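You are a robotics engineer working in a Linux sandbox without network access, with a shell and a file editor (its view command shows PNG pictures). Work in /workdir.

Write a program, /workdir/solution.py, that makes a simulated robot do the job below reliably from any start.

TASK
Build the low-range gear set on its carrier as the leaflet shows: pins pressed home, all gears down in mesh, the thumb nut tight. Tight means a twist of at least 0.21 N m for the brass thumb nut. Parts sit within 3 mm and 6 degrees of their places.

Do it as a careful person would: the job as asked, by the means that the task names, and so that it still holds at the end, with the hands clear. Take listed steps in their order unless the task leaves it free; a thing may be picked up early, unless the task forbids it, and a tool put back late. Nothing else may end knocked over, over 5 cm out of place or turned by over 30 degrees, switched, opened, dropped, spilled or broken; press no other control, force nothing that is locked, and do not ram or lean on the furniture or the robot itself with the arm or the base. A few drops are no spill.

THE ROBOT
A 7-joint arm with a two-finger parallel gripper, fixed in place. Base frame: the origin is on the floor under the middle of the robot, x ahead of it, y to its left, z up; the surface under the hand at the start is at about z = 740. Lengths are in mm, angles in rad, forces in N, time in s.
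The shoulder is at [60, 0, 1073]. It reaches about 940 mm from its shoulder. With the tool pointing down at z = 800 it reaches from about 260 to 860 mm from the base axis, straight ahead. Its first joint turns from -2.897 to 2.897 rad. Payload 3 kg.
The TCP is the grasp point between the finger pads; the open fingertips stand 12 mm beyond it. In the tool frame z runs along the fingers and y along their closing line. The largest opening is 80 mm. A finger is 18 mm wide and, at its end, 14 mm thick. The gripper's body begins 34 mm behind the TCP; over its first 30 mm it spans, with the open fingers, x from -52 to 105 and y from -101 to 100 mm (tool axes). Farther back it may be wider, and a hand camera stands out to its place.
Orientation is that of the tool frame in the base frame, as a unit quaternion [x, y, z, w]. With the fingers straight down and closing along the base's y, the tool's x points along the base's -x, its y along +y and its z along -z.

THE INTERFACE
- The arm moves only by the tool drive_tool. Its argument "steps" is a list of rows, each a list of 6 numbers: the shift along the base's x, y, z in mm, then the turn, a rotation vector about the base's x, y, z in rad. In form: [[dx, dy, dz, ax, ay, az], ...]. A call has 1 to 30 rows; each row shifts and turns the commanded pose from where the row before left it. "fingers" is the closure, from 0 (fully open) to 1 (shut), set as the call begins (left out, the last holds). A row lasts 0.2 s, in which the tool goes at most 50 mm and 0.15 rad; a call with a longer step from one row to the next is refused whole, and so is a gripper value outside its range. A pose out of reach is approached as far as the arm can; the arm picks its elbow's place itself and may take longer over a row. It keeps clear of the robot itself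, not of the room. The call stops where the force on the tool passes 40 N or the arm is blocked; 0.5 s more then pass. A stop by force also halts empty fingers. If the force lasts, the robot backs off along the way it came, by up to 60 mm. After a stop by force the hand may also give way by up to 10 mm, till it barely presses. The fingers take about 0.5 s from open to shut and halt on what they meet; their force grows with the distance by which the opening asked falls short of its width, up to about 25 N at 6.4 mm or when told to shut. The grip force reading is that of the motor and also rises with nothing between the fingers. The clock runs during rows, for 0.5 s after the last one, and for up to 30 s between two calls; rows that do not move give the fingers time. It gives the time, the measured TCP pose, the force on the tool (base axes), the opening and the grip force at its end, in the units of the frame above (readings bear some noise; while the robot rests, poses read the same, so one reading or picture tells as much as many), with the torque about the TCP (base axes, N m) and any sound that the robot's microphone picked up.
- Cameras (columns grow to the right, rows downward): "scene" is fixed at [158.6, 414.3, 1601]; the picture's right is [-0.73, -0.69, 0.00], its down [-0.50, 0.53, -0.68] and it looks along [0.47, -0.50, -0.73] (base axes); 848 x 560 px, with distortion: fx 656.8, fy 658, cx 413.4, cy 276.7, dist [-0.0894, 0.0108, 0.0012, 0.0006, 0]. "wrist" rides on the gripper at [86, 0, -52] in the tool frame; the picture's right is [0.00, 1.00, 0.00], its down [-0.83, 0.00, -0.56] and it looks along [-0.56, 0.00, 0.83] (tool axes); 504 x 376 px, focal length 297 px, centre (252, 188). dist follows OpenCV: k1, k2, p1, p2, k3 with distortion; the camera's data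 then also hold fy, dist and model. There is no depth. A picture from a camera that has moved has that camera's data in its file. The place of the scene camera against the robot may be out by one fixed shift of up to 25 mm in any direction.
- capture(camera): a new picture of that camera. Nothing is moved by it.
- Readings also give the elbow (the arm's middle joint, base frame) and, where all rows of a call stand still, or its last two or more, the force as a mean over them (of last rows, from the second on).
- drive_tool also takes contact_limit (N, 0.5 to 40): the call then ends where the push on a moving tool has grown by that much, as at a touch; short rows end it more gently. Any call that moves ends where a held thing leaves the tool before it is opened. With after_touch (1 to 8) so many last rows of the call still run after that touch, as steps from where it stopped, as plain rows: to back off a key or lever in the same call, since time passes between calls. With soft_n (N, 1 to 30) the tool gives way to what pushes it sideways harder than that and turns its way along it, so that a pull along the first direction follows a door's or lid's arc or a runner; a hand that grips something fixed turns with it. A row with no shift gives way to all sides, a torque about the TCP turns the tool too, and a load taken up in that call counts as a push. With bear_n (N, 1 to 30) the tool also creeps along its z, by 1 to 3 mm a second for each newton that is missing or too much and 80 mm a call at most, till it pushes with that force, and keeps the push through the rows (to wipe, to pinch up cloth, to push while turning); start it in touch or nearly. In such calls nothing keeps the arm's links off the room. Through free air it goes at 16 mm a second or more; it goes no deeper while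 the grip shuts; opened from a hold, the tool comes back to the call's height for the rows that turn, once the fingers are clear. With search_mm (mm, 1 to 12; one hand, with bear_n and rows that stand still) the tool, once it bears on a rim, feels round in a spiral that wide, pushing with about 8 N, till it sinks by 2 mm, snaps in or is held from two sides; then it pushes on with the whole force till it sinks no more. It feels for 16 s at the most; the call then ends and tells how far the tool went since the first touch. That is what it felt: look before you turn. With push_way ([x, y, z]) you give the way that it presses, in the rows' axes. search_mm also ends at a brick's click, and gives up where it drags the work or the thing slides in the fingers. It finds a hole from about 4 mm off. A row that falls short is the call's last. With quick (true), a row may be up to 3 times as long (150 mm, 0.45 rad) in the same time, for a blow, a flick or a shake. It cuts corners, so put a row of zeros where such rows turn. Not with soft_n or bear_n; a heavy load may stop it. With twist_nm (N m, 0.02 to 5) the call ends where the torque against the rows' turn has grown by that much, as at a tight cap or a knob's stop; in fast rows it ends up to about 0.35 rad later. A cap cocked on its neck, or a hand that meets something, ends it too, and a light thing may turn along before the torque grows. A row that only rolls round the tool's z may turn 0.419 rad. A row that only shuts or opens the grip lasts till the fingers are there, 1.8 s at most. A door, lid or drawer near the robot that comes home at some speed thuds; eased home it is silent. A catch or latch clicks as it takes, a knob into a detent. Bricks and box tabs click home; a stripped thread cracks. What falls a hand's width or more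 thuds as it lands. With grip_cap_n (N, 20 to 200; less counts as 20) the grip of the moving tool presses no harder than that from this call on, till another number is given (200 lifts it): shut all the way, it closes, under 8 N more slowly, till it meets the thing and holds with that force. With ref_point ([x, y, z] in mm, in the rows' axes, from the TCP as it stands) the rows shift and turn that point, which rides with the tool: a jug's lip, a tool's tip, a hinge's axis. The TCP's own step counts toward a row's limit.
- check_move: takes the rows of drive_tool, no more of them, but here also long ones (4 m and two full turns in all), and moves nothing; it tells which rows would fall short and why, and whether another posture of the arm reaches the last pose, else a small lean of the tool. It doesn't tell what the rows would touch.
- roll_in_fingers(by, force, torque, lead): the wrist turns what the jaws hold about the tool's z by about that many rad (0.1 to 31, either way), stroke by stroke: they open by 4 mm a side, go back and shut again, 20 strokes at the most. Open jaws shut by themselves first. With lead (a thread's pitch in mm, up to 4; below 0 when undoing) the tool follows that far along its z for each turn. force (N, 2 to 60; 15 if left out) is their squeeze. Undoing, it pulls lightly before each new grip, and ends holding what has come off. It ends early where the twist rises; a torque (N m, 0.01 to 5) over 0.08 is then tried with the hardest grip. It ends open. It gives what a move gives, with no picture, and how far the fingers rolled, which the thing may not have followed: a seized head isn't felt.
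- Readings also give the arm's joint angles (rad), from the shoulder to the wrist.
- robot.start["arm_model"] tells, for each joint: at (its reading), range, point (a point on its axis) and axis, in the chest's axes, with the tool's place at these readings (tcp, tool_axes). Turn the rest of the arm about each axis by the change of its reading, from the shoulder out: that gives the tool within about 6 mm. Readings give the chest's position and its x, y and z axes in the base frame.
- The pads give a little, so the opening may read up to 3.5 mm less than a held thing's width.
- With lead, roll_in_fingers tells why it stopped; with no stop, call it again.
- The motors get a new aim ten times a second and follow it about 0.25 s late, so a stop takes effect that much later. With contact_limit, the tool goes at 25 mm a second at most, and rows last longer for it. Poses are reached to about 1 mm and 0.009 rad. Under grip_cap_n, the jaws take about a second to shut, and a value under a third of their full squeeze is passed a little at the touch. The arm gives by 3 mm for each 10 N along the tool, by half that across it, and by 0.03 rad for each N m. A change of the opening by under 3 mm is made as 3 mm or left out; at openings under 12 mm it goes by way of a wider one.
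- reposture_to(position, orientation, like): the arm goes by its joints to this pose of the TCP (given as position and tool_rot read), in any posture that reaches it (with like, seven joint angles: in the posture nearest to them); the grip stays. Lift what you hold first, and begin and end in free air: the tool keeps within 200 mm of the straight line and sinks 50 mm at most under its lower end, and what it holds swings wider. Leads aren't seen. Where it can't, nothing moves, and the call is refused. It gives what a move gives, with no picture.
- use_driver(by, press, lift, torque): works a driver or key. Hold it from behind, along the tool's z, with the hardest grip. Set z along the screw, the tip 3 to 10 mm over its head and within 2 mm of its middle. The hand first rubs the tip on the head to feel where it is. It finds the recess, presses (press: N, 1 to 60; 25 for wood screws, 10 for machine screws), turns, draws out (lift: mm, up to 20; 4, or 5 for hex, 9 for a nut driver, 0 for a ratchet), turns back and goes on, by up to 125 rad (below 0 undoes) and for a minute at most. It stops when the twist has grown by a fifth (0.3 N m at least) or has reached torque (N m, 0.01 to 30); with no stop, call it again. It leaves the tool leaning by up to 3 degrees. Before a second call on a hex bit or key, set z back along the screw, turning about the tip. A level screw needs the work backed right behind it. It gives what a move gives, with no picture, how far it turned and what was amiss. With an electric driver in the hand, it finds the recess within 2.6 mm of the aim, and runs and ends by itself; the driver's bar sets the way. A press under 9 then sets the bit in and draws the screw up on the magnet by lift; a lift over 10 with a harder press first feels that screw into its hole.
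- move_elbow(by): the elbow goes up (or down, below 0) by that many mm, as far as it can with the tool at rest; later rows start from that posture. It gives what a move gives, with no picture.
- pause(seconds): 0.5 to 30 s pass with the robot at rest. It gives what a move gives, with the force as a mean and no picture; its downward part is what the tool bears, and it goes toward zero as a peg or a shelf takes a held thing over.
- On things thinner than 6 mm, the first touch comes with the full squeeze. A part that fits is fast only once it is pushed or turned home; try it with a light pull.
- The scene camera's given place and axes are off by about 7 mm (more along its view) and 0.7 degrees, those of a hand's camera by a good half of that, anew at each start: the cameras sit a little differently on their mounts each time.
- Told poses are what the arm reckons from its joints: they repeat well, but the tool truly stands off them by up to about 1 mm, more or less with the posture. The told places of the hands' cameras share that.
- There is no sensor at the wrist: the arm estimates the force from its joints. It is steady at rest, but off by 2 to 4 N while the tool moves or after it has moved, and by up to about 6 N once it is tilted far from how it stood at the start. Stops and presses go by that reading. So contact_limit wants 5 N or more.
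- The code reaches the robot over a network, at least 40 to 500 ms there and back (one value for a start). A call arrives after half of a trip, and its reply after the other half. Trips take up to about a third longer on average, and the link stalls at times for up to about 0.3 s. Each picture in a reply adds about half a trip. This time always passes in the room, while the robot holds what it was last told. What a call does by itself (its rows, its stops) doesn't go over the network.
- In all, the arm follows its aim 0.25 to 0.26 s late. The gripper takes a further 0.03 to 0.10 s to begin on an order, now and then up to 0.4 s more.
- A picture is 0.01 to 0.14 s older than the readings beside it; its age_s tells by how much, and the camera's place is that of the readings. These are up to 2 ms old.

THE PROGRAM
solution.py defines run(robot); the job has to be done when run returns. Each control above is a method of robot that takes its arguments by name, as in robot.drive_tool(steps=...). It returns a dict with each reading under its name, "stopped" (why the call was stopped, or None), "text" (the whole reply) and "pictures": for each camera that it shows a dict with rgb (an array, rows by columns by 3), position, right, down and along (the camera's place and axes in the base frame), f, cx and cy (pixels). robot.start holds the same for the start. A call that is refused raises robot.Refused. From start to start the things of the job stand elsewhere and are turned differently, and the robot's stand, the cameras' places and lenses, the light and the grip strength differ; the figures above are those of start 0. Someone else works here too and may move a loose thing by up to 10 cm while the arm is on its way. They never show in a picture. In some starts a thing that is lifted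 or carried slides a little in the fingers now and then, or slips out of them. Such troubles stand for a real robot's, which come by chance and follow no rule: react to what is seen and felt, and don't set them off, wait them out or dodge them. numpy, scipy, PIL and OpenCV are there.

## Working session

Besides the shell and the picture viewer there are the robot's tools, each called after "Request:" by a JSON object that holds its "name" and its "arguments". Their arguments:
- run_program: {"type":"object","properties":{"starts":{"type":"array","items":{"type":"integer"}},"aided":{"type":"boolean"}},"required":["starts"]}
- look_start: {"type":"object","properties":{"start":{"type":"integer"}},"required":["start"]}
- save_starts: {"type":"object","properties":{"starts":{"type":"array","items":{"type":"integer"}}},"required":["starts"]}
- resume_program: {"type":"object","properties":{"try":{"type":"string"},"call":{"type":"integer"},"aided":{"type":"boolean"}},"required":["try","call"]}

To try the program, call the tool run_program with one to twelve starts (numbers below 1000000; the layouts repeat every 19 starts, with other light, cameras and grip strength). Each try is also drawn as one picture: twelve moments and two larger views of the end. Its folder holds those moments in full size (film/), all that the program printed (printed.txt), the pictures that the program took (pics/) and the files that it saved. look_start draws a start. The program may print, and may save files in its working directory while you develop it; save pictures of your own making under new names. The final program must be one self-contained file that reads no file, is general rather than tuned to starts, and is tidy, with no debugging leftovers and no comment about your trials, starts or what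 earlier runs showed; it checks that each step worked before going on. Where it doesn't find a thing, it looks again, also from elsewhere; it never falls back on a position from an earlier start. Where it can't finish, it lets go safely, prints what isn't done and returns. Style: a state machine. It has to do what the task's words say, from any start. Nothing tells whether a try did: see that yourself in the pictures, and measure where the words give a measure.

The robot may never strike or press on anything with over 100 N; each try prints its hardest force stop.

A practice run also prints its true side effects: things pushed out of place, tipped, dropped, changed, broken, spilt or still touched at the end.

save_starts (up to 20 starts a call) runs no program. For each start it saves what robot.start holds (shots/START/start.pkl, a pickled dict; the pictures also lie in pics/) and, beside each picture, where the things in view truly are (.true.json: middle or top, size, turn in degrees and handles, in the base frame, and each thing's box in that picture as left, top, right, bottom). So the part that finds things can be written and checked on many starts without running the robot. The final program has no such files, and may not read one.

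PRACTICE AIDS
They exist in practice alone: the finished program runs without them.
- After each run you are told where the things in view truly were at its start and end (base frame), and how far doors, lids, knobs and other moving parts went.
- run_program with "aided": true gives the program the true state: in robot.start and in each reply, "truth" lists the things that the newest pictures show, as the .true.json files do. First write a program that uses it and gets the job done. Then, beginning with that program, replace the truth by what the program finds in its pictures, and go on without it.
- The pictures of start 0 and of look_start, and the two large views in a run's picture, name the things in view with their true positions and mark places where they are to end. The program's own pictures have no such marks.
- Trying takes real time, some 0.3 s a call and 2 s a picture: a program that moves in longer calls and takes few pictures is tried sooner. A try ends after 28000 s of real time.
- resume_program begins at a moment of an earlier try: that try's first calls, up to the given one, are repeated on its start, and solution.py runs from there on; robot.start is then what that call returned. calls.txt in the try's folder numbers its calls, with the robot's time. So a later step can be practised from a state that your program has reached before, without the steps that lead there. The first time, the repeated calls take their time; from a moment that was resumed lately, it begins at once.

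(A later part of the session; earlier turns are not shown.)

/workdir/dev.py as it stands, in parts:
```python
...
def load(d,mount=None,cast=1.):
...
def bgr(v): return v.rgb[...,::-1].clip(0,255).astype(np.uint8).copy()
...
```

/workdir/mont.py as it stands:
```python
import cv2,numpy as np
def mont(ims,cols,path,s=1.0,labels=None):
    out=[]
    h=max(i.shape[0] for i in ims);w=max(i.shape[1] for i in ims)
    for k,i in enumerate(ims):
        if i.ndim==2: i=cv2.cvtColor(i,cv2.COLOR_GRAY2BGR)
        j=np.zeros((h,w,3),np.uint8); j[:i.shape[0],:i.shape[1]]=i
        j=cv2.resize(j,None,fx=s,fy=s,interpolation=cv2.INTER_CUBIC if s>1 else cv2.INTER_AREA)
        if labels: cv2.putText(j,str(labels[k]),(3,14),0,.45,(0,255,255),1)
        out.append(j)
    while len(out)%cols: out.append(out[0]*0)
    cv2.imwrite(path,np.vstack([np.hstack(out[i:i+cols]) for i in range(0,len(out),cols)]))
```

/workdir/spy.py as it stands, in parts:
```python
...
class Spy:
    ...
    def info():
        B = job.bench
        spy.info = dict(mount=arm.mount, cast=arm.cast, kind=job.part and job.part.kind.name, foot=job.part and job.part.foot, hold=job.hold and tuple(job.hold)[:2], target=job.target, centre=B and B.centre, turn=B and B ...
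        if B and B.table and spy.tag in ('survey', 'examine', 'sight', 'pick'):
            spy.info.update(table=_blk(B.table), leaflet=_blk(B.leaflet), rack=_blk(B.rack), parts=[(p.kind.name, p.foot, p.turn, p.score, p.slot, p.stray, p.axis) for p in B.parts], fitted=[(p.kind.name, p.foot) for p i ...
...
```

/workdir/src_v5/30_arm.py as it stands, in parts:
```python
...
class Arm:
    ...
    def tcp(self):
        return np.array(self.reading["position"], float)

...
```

```bash
cd /workdir && python3 rep.py 051
```

```text
== 051_start42
   carry pin15 #107  [547.6 -97.7 890.7] [0.0 -2.4 -0.1] 0.0 the held thing left the tool;
   carry pin15 FELL [] from [ 561.4 -265.3  744. ] centre [559.2 -29.5 780. ]
  #108 recover pin15
  #109 survey pin15
   examine pin15 seen pin [ 494.4 -135.9  753.4] tilt 71 score 0.76 true None
  #148 park pin15
  #153 doubt pin15
   examine pin15 seen pin [ 393.6 -424.4  745. ] tilt 90 score 0.95 true None
  #178 park pin15
  #187 doubt pin15
   examine pin15 seen pin [ 392.3 -423.9  766.5] tilt 0 score 0.68 true None
   carry bush10 #364  [697.4 9.2 810.8] [0.2 -0.7 -0.9] 0.0 the held thing left the tool;
   carry bush10 FELL [] from [698.1   9.4 740. ] centre [559.2 -29.5 780. ]
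  #365 recover bush10
  #366 survey bush10
  #387 doubt bush10
   examine bush10 seen bush [726.5  63.  750.1] tilt 98 score 0.79 true None
  #412 park bush10
   park bush10 #414  [617.1 126.7 827.5] [0.6 -2.0 -0.5] 0.0 the held thing left the tool;
   park bush10 FELL [] from [718.5  49.3 752.2] centre [559.2 -29.5 780. ]
  #415 recover bush10
  #416 survey bush10
  #440 doubt bush10
   examine bush10 seen bush [719.3  80.9 750.1] tilt 97 score 0.79 true None
  #465 park bush10
  #470 doubt bush10
   examine bush10 seen bush [613.6 133.5 750.1] tilt 97 score 0.81 true None
  #496 park bush10
  #503 doubt bush10
   examine bush10 seen bush [618.2 106.8 750.1] tilt 97 score 0.80 true None
  #527 park bush10
  #534 doubt bush10
   examine bush10 seen bush [606.8 161.3 756. ] tilt 0 score 0.84 true None
   carry sun8 #619  [627.1 51.1 864.8] [-0.6 -1.1 -0.2] 0.0 the held thing left the tool;  thud
   carry sun8 FELL [] from [705.9 143.7 740. ] centre [559.2 -29.5 780. ]
  #620 recover sun8
  #621 survey sun8
   examine sun8 seen sun gear [559.2 -29.5 800. ] tilt 0 score 0.05 true None
   examine sun8 seen sun gear [765.  166.1 765.8] tilt 90 score 0.86 true None
  #671 park sun8
  #682 doubt sun8
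   examine sun8 seen sun gear [643.2 117.6 750. ] tilt 0 score 0.88 true None
   carry planet7 #738  [513.3 -364.4 801.3] [-0.5 -1.5 0.0] 0.0 the held thing left the tool;
   carry planet7 FELL [] from [ 503.6 -439.2  740. ] centre [559.2 -29.5 780. ]
  #739 recover planet7
  #740 survey planet7
   finish 0 The gear set is built.
   pops: {'fit bush': '#277 #310 #341 #565', 'fit planet': '#864', 'fit cross': '#933'}
== 051_start43
  #146 recover pin14
  #146 park pin14
  #151 doubt pin14
   examine pin14 seen pin [646.6 222.1 766.5] tilt 0 score 0.70 true None
   carry sun8 #360  [509.1 619.9 804.6] [2.5 1.7 -1.7] 0.0 the held thing left the tool;
   carry sun8 FELL [] from [508.8 620.1 740. ] centre [451.5 480.5 780. ]
  #361 recover sun8
  #362 survey sun8
  #445 park planet6
  #456 doubt planet6
   examine planet6 seen planet gear [713.3 159.9 750. ] tilt 0 score 0.79 true None
  #508 park planet5
  #552 park planet4
  #692 park nut1
   finish 0 The gear set is built.
   pops: {'fit bush': '#215 #245 #276 #307', 'fit ring': '#609 #616'}
== 051_start44
  #285 park bearing9
  #325 park sun8
   tighten nut1 #588 fingers: 1.0 [609.5 169.5 850.9] [3.8 0.0 -1.8] 30.9 passed its limit at 40 N (the
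   finish 0 The gear set is built.
   pops: {'fit bush': '#173 #205 #236', 'fit planet': '#376 #411 #446', 'fit cross': '#544'}
== 051_start45
  #403 park planet5
  #445 doubt planet4
   examine planet4 seen planet gear [ 826.2 -355.2  758.7] tilt 37 score 0.68 true None
  #464 park planet4
   press_pins cross2 Traceback (most recent call last):
   press_pins cross2 File "solution.py", line 1696, in run
   press_pins cross2 state = state(); nxt = state and state.__name__
   press_pins cross2 File "solution.py", line 1595, in press_pins
   press_pins cross2 tries = self.count_try(f"press pin {self.pins.index(pin) + 1} home", 16)
   press_pins cross2 File "solution.py", line 1267, in count_try
   press_pins cross2 raise Stuck(f"too many tries to {what}")
   press_pins cross2 <run_path>.Stuck: too many tries to press pin 1 home
   pops: {'fit bush': '#201 #232 #263', 'fit ring': '#517', 'press_pins cross': '#528 #540 #553 #557 #570 #582 #586 #590 #594 #598 #602 #606 #610 #614 #618 #622'}
== 051_start46
   press_pins pin15 #87 contact_limit: 36 [637.6 92.9 836.0] [0.1 0.0 1.7] 0.0 passed its limit at 40 N (the  snap
  #558 park nut1
   finish 0 The gear set is built.
   pops: {'fit bush': '#176 #206 #237 #267', 'fit planet': '#414', 'fit ring': '#481', 'check_seat cross': '#522'}
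== 051_start47
   pick planet4 #441  [712.3 138.1 782.6] [1.0 -0.9 -0.1] 0.0 the held thing left the tool;
   pick planet4 FELL [] from [712.  138.1 740. ] centre [559.5  71.4 780. ]
  #442 recover planet4
  #443 survey planet4
   carry planet4 #473  [557.8 105.9 887.6] [0.2 0.2 -1.1] 0.0 the held thing left the tool;
   carry planet4 FELL [] from [715.8 147.2 740. ] centre [559.5  71.4 780. ]
  #474 recover planet4
  #475 survey planet4
   examine planet4 seen planet gear [609.6 124.8 800.3] tilt 0 score 0.06 true None
   examine planet4 seen planet gear [ 903.1 -139.9  758. ] tilt 90 score 0.24 true None
   examine planet4 seen planet gear [533.1 184.2 779. ] tilt 82 score 0.20 true None
   examine planet4 seen planet gear [339.1 107.1 778. ] tilt 90 score 0.06 true None
   examine planet4 seen planet gear [ 693.9 -108.4  750. ] tilt 0 score 0.24 true None
   examine planet4 seen planet gear [550.8 386.4 769.5] tilt 60 score 0.13 true None
   examine planet4 seen planet gear [ 684.9 -152.3  758.1] tilt 89 score 0.23 true None
  #606 survey planet4
   examine planet4 seen thumb nut [608.  124.6 799.2] tilt 0 score 0.07 true None
   examine planet4 seen thumb nut [343.1 108.7 748.5] tilt 0 score 0.93 true None
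   examine planet4 seen planet gear [ 676.8 -189.8  757.8] tilt 90 score 0.24 true None
   examine planet4 seen planet gear [ 690.5 -126.   750. ] tilt 0 score 0.23 true None
   examine planet4 seen planet gear [533.9 183.8 779.2] tilt 81 score 0.19 true None
   examine planet4 seen planet gear [547.6 408.2 759. ] tilt 0 score 0.13 true None
  #724 survey planet4
   examine planet4 seen planet gear [598.8 131.  800.3] tilt 0 score 0.07 true None
   examine planet4 seen planet gear [532.3 406.9 769.1] tilt 52 score 0.18 true None
   examine planet4 seen planet gear [532.1 194.1 771.2] tilt 90 score 0.18 true None
   examine planet4 seen planet gear [341.6 107.2 778. ] tilt 90 score 0.07 true None
   examine planet4 seen planet gear [ 690.6 -124.6  750. ] tilt 0 score 0.24 true None
   examine planet4 seen planet gear [ 676.4 -195.1  758. ] tilt 90 score 0.23 true None
  #839 survey planet4
   examine planet4 seen planet gear [ 847.  -141.2  758.1] tilt 89 score 0.25 true None
   examine planet4 seen planet gear [597.7 131.6 800. ] tilt 0 score 0.07 true None
   examine planet4 seen planet gear [ 680.5 -170.6  757.9] tilt 90 score 0.24 true None
   examine planet4 seen planet gear [ 694.7 -104.3  750. ] tilt 0 score 0.24 true None
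   examine planet4 seen planet gear [341.5 107.9 778. ] tilt 90 score 0.07 true None
   examine planet4 seen planet gear [533.  184.7 778.7] tilt 82 score 0.18 true None
   examine planet4 seen planet gear [547.5 408.5 759. ] tilt 0 score 0.12 true None
  #968 survey planet4
   examine planet4 seen planet gear [582.8  74.8 820.6] tilt 0 score 0.07 true None
   examine planet4 seen planet gear [552.3 396.5 767.3] tilt 87 score 0.13 true None
   examine planet4 seen planet gear [531.8 195.5 771.7] tilt 90 score 0.18 true None
   examine planet4 seen planet gear [341.5 107.9 778. ] tilt 90 score 0.07 true None
   examine planet4 seen planet gear [ 694.6 -105.1  750. ] tilt 0 score 0.24 true None
   examine planet4 seen planet gear [ 674.  -206.2  758.7] tilt 84 score 0.23 true None
  #1082 survey planet4
   examine planet4 seen planet gear [597.7 131.8 800.1] tilt 0 score 0.08 true None
   examine planet4 seen planet gear [ 676.8 -189.   757.9] tilt 89 score 0.23 true None
   examine planet4 seen planet gear [ 692.6 -114.3  750. ] tilt 0 score 0.23 true None
   examine planet4 seen planet gear [340.3 106.9 778.1] tilt 89 score 0.06 true None
   examine planet4 seen planet gear [532.6 184.5 778. ] tilt 87 score 0.17 true None
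   examine planet4 seen planet gear [538.  363.2 759. ] tilt 0 score 0.13 true None
  #1194 survey planet4
   examine planet4 seen planet gear [609.8 124.7 800.9] tilt 0 score 0.08 true None
   examine planet4 seen planet gear [ 842.8 -141.   757.8] tilt 90 score 0.24 true None
   examine planet4 seen planet gear [537.5 363.7 760.1] tilt 60 score 0.15 true None
   examine planet4 seen planet gear [532.6 194.  771.3] tilt 89 score 0.17 true None
   examine planet4 seen planet gear [341.8 108.  778.1] tilt 89 score 0.07 true None
   examine planet4 seen planet gear [696.  -97.1 750. ] tilt 0 score 0.23 true None
   examine planet4 seen planet gear [ 684.9 -151.5  757.8] tilt 90 score 0.24 true None
  #1324 survey planet4
   examine planet4 seen planet gear [598.3 130.9 799.9] tilt 0 score 0.07 true None
   examine planet4 seen planet gear [ 673.8 -207.6  758. ] tilt 90 score 0.22 true None
   examine planet4 seen planet gear [ 694.5 -104.9  750. ] tilt 0 score 0.22 true None
   examine planet4 seen planet gear [531.2  99.7 800. ] tilt 0 score 0.06 true None
   examine planet4 seen planet gear [532.9 184.7 778.7] tilt 82 score 0.19 true None
   examine planet4 seen planet gear [537.9 363.5 759. ] tilt 0 score 0.13 true None
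  #1437 survey planet4
   examine planet4 seen planet gear [612.5 121.7 800.2] tilt 0 score 0.06 true None
   examine planet4 seen planet gear [518.2 360.  769.2] tilt 66 score 0.14 true None
   examine planet4 seen planet gear [531.4 194.  769.2] tilt 71 score 0.17 true None
   examine planet4 seen planet gear [341.7 107.4 778. ] tilt 90 score 0.07 true None
   examine planet4 seen planet gear [ 693.1 -110.1  757.8] tilt 90 score 0.24 true None
   examine planet4 seen planet gear [ 674.7 -201.9  758.4] tilt 86 score 0.23 true None
  #1554 survey planet4
   survey planet4 Traceback (most recent call last):
   survey planet4 File "solution.py", line 1696, in run
   survey planet4 state = state(); nxt = state and state.__name__
   survey planet4 File "solution.py", line 1373, in survey
   survey planet4 shift = self.count_try("find the parts", 10) % 3 - 1
   survey planet4 ~~~~~~~~~~~~~~^^^^^^^^^^^^^^^^^^^^^^
   survey planet4 File "solution.py", line 1267, in count_try
   survey planet4 raise Stuck(f"too many tries to {what}")
   survey planet4 <run_path>.Stuck: too many tries to find the parts
   pops: {'press_pins bush': '#147', 'fit bush': '#176 #234', 'fit planet': '#349 #385'}
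== 051_start48
  #429 park planet4
  #440 doubt planet4
   examine planet4 seen planet gear [619.7 223.3 750. ] tilt 0 score 0.77 true None
  #527 park cross2
   finish 0 The gear set is built.
   pops: {'fit bush': '#172 #203', 'fit cross': '#553'}
== 051_start49
   carry planet5 #411  [490.7 -166.0 803.2] [-0.5 -1.8 -0.9] 0.0 the held thing left the tool;
   carry planet5 FELL [] from [ 464.6 -256.3  740. ] centre [559.   68.3 780. ]
  #412 recover planet5
  #413 survey planet5
   press_pins cross2 Traceback (most recent call last):
   press_pins cross2 File "solution.py", line 1696, in run
   press_pins cross2 state = state(); nxt = state and state.__name__
   press_pins cross2 File "solution.py", line 1595, in press_pins
   press_pins cross2 tries = self.count_try(f"press pin {self.pins.index(pin) + 1} home", 16)
   press_pins cross2 File "solution.py", line 1267, in count_try
   press_pins cross2 raise Stuck(f"too many tries to {what}")
   press_pins cross2 <run_path>.Stuck: too many tries to press pin 2 home
   pops: {'fit bush': '#174 #207 #238 #270', 'fit planet': '#447', 'fit ring': '#511', 'press_pins cross': '#527 #538 #547 #555 #559 #570 #583 #587 #599 #603 #607 #611 #615 #619 #623 #627 #631 #635 #639 #643'}
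```

```bash
cd /workdir && cat > t30.py <<'E'
from dev import *
for a in sys.argv[1:]:
    d,lo,hi=a.split(':'); L=pickle.load(open('runs/'+d+'/log.pkl','rb')); print(d)
    for i in range(int(lo),min(int(hi),len(L)-1)):
        n,t,kw,r=L[i]
        if t=='press_pins' and 'contact_limit' in kw:
            print(i,np.sum(kw['steps'],0)[:3],L[i-1][3]['position'],r['position'],r['contact_force'],r.get('heard',''),'|',L[i+1][3].get('heard',''))
E
python3 t30.py 051_start45:517:600 051_start49:511:615; python3 - <<'E'
from dev import *
V=load('runs/051_start47'); S=[v for v in V if v.cam=='scene']
mont([bgr(v) for v in S[-2:]],2,'v/a.png',1,[str(v.i) for v in S[-2:]])
L=pickle.load(open('runs/051_start47/log.pkl','rb'))
for i in range(471,480): print(i,L[i][0],L[i][3].get('time_s'),L[i][3].get('position'),L[i][3].get('heard'))
E
```

```text
051_start45
527 [  0.    0.  -12.5] [638.1, -57.4, 840.2] [639.2, -56.4, 834.6] [-0.8, 0.9, 14.3] snap | pop, pop
531 [ -2.6   0.3 -13. ] [639.0, -57.9, 840.7] [638.1, -56.8, 834.5] [-1.8, -0.1, 14.5] snap | 
535 [  0.    0.  -12.5] [581.2, -0.9, 839.9] [581.4, -0.9, 835.2] [-6.9, -1.1, 18.7]  | 
540 [  0.    0.  -12.5] [580.8, -57.7, 840.3] [581.5, -57.2, 834.7] [-5.8, -0.9, 18.1] snap, pop | 
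544 [ -2.6   0.3 -13. ] [582.6, -57.3, 840.0] [581.0, -57.8, 834.6] [-2.5, -2.7, 16.0]  | 
548 [  0.    0.  -12.5] [637.8, -0.9, 840.5] [637.9, -0.9, 834.8] [-6.8, -2.3, 16.4]  | 
552 [ -4.4   0.4 -15. ] [639.3, -57.9, 840.0] [638.3, -57.1, 834.6] [2.5, 0.2, 16.7] snap | pop
556 [ -3.4   0.4 -17. ] [638.8, -57.4, 840.1] [638.5, -57.5, 834.6] [-1.3, -2.3, 21.1] snap | pop, pop
560 [  0.    0.  -12.5] [638.0, -57.5, 840.2] [638.7, -57.4, 834.8] [-3.9, 1.1, 15.0] snap | 
564 [ -2.6   0.  -13. ] [581.9, -0.4, 840.1] [581.5, -0.9, 835.2] [0.1, -0.3, 18.9]  | 
569 [ -4.5   0.5 -15. ] [582.9, -57.7, 840.3] [581.3, -57.6, 834.5] [-0.1, -2.4, 18.6] snap | pop, pop
573 [ -3.4   0.4 -17. ] [582.1, -57.6, 840.1] [580.8, -57.1, 834.8] [-4.1, -0.7, 26.2] snap | 
577 [ -2.6   0.  -13. ] [638.9, -0.8, 839.9] [637.7, -0.8, 834.7] [-0.4, -1.5, 16.4]  | 
581 [ -2.6   0.3 -13. ] [638.6, -57.1, 840.0] [638.1, -57.5, 834.6] [-1.6, -1.7, 13.0] snap | pop
585 [ -4.4   0.4 -15. ] [639.1, -58.0, 840.4] [637.7, -57.1, 834.6] [-0.8, -1.0, 18.0] snap | pop
589 [ -3.4   0.4 -17. ] [638.9, -57.2, 840.3] [638.1, -57.5, 834.5] [-2.3, -1.1, 22.4] snap | pop
593 [  0.    0.  -12.5] [638.4, -57.1, 840.2] [638.4, -57.2, 834.8] [-4.5, -1.3, 13.9] snap | pop
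597 [ -2.6   0.3 -13. ] [638.7, -57.8, 840.0] [637.8, -57.2, 834.7] [-2.3, -2.6, 14.8] snap | pop
051_start49
522 [ -0.2  -0.5 -12.9] [587.5, 97.1, 840.4] [587.2, 96.9, 834.6] [-6.3, -1.8, 17.5]  | 
526 [  0.2  -0.2 -11.9] [530.6, 40.2, 839.4] [530.2, 40.7, 834.7] [-6.7, 0.1, 20.2] snap | pop
530 [ -2.2   0.4 -13. ] [531.4, 39.4, 840.0] [530.5, 39.9, 834.7] [-0.2, -2.1, 21.1]  | 
534 [ -0.3  -0.2 -11.9] [531.0, 96.7, 839.4] [530.8, 95.9, 835.0] [-4.2, 0.5, 19.3]  | 
538 [  0.    0.9 -12.4] [587.3, 39.1, 839.9] [587.9, 40.1, 834.6] [-3.1, -3.6, 15.5] pop, snap | 
542 [ -2.4   0.4 -12.9] [588.1, 39.5, 839.9] [586.8, 40.1, 834.6] [-3.8, 0.4, 16.4]  | 
546 [ -2.6  -0.7 -12.5] [588.3, 97.0, 839.5] [587.3, 95.9, 834.6] [-0.7, -2.1, 17.1]  | pop
550 [ -4.4  -0.6 -14.6] [588.7, 96.6, 839.6] [586.9, 96.2, 834.5] [1.7, 0.3, 19.1] snap | 
554 [ -4.3  -0.6 -14.1] [532.1, 40.3, 839.1] [530.4, 39.7, 834.7] [2.0, -1.7, 23.3] snap | pop
558 [ -2.4  -0.5 -17.2] [530.8, 40.3, 840.2] [530.7, 39.8, 834.8] [-2.2, -2.4, 32.7] snap | pop, pop
562 [  0.9   0.2 -12.7] [529.9, 39.8, 840.2] [531.7, 40.3, 834.7] [-6.0, -2.3, 18.7] snap | 
566 [ -1.9  -0.9 -12.8] [531.1, 97.1, 839.8] [531.1, 96.3, 835.1] [0.7, -0.7, 19.3]  | 
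570 [ -4.4  -0.7 -14.5] [588.7, 40.5, 839.5] [586.7, 39.8, 834.6] [1.1, 2.0, 19.2] pop, snap | 
574 [ -3.3  -0.5 -16.6] [588.2, 40.3, 839.6] [587.6, 40.4, 834.6] [-1.7, 1.3, 24.2]  | 
578 [ -3.2  -0.8 -17.1] [588.1, 96.9, 840.1] [586.6, 96.7, 834.6] [-4.5, 1.6, 27.0]  | 
582 [ -2.6  -0.3 -13. ] [531.7, 39.7, 840.2] [529.9, 40.1, 834.6] [-3.5, -0.6, 18.1] snap | pop
586 [ -4.4  -0.4 -15. ] [531.7, 40.0, 840.1] [530.2, 39.4, 834.5] [1.6, -1.7, 22.2] snap | pop, pop
590 [ -3.4  -0.3 -17. ] [531.5, 40.5, 840.0] [530.0, 40.2, 834.6] [-0.5, -1.4, 28.4] snap | 
594 [ -5.   -0.9 -15. ] [532.8, 96.8, 840.0] [530.9, 96.3, 834.7] [1.8, 0.0, 24.4]  | 
598 [  0.1  -0.1 -12.2] [587.2, 40.1, 839.7] [587.5, 39.6, 834.4] [-7.9, 0.0, 15.3] snap | pop
602 [ -3.   -0.9 -13. ] [588.7, 40.8, 840.0] [587.4, 40.0, 834.4] [-0.4, 1.8, 12.8] snap | pop
606 [ -4.6   0.  -14.7] [588.9, 39.8, 839.7] [587.9, 40.6, 834.6] [1.3, 0.3, 19.1] snap | pop
610 [ -3.4  -0.4 -17.3] [588.3, 40.2, 840.3] [587.2, 40.3, 834.5] [-5.4, 0.9, 22.9] snap | pop
614 [  0.4   0.3 -12.9] [586.9, 39.7, 840.4] [587.3, 39.8, 834.5] [-5.3, -0.8, 15.0] snap | pop
471 drive_tool 762.3 [698.7, 138.9, 816.8] None
472 drive_tool 763.5 [698.1, 138.7, 847.1] None
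473 drive_tool 765.5 [557.8, 105.9, 887.6] None
474 capture None None None
475 drive_tool 767.0 [557.7, 106.2, 887.1] None
476 drive_tool 768.6 [557.6, 106.1, 1030.1] None
477 drive_tool 773.5 [377.9, -157.8, 1029.7] None
478 capture None None None
479 reposture_to 775.7 [377.6, -158.1, 1030.0] None
```

View /workdir/v/a.png

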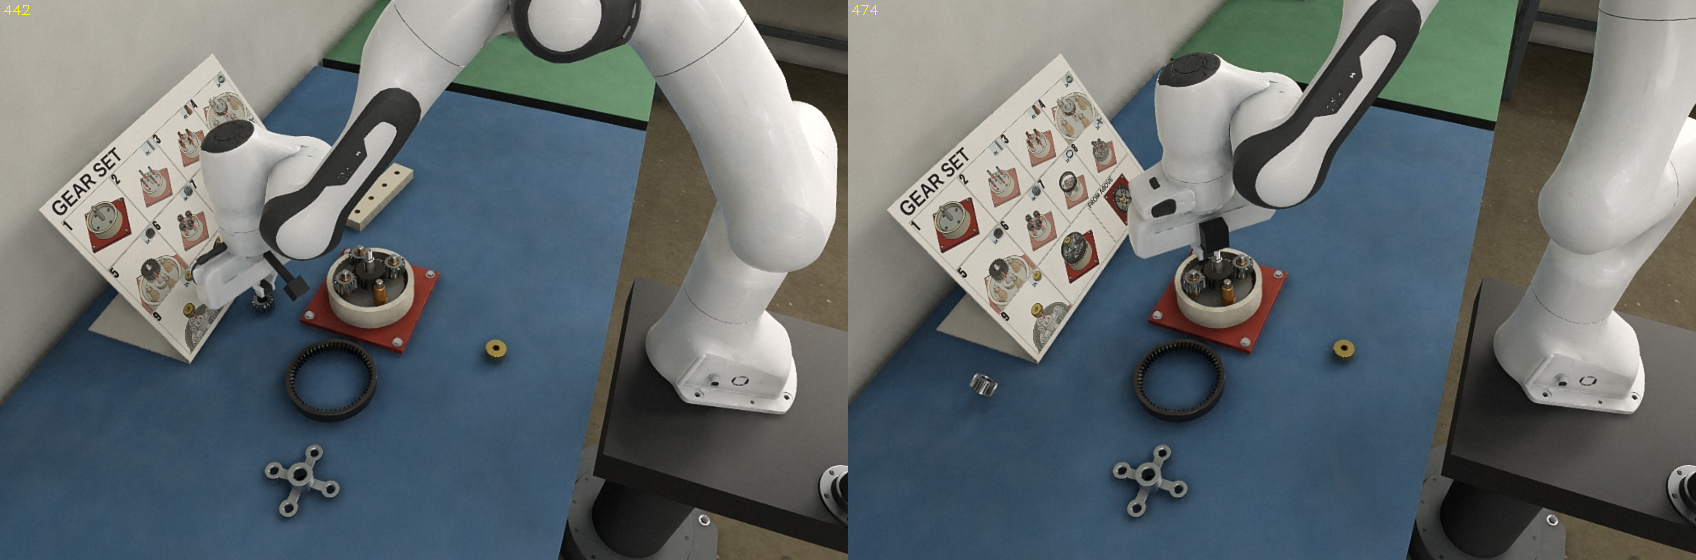

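View /workdir/runs/051_start47/film.png

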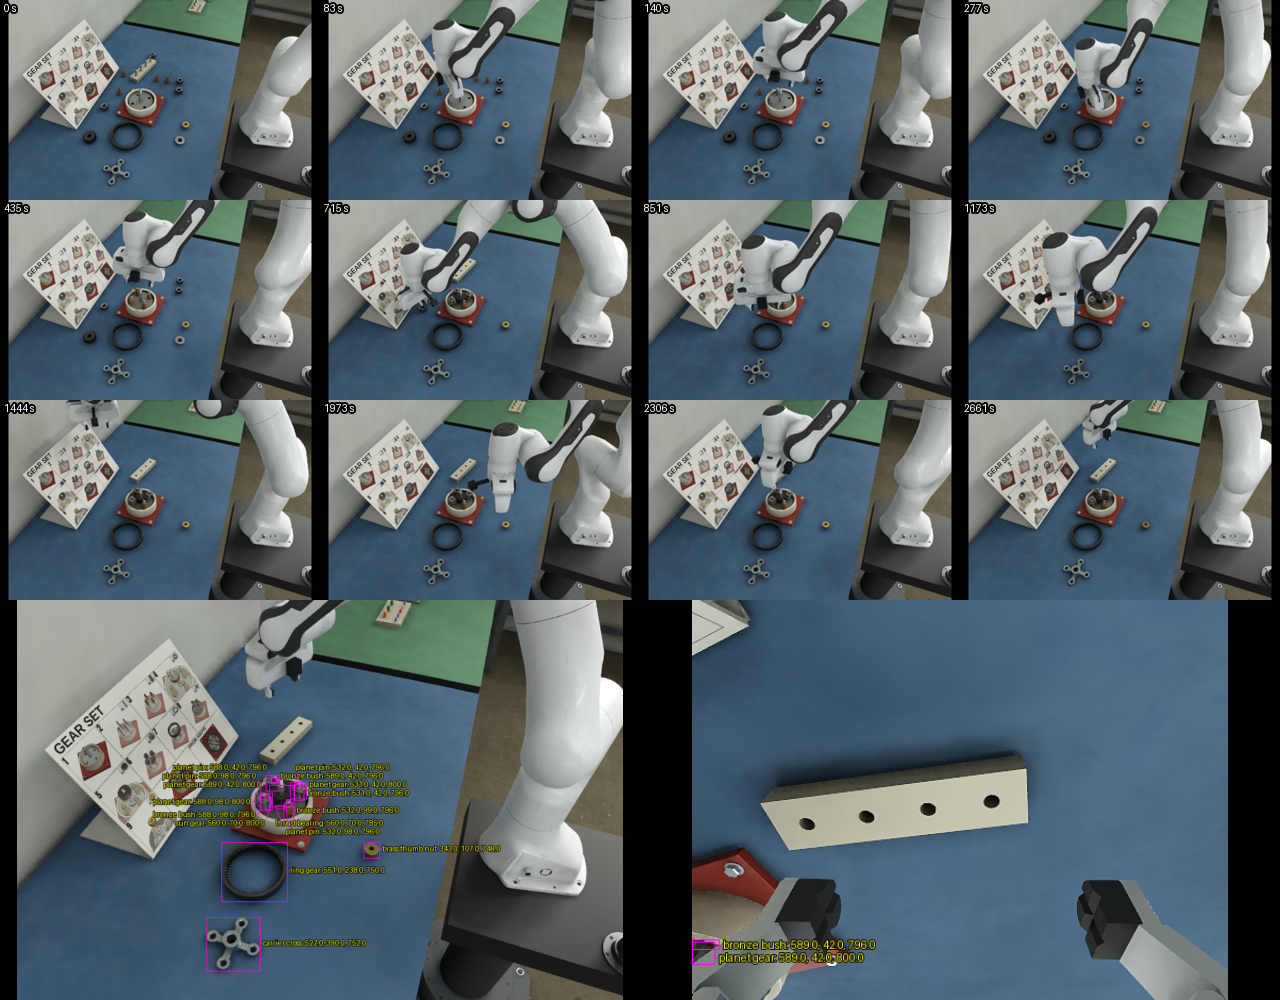

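```bash
cd /workdir && python3 - <<'E'
from dev import *
V=load('runs/051_start47'); S=[v for v in V if v.tag=='survey' and 724<v.i<750]+[v for v in V if v.tag=='survey' and 475<v.i<495][2:4]
mont([bgr(v) for v in S],3,'v/a.png',1,[str(v.i)+str(v.tcp[:2].round()) for v in S]); print(S[-1].info['table'])
E
```

```text
(array([589.45,  71.4 , 740.  ]), 740.0, (np.float64(395.0229194388221), np.float64(650.0518377470521)), np.float64(0.0002182972400339711), 0.0, False)
```

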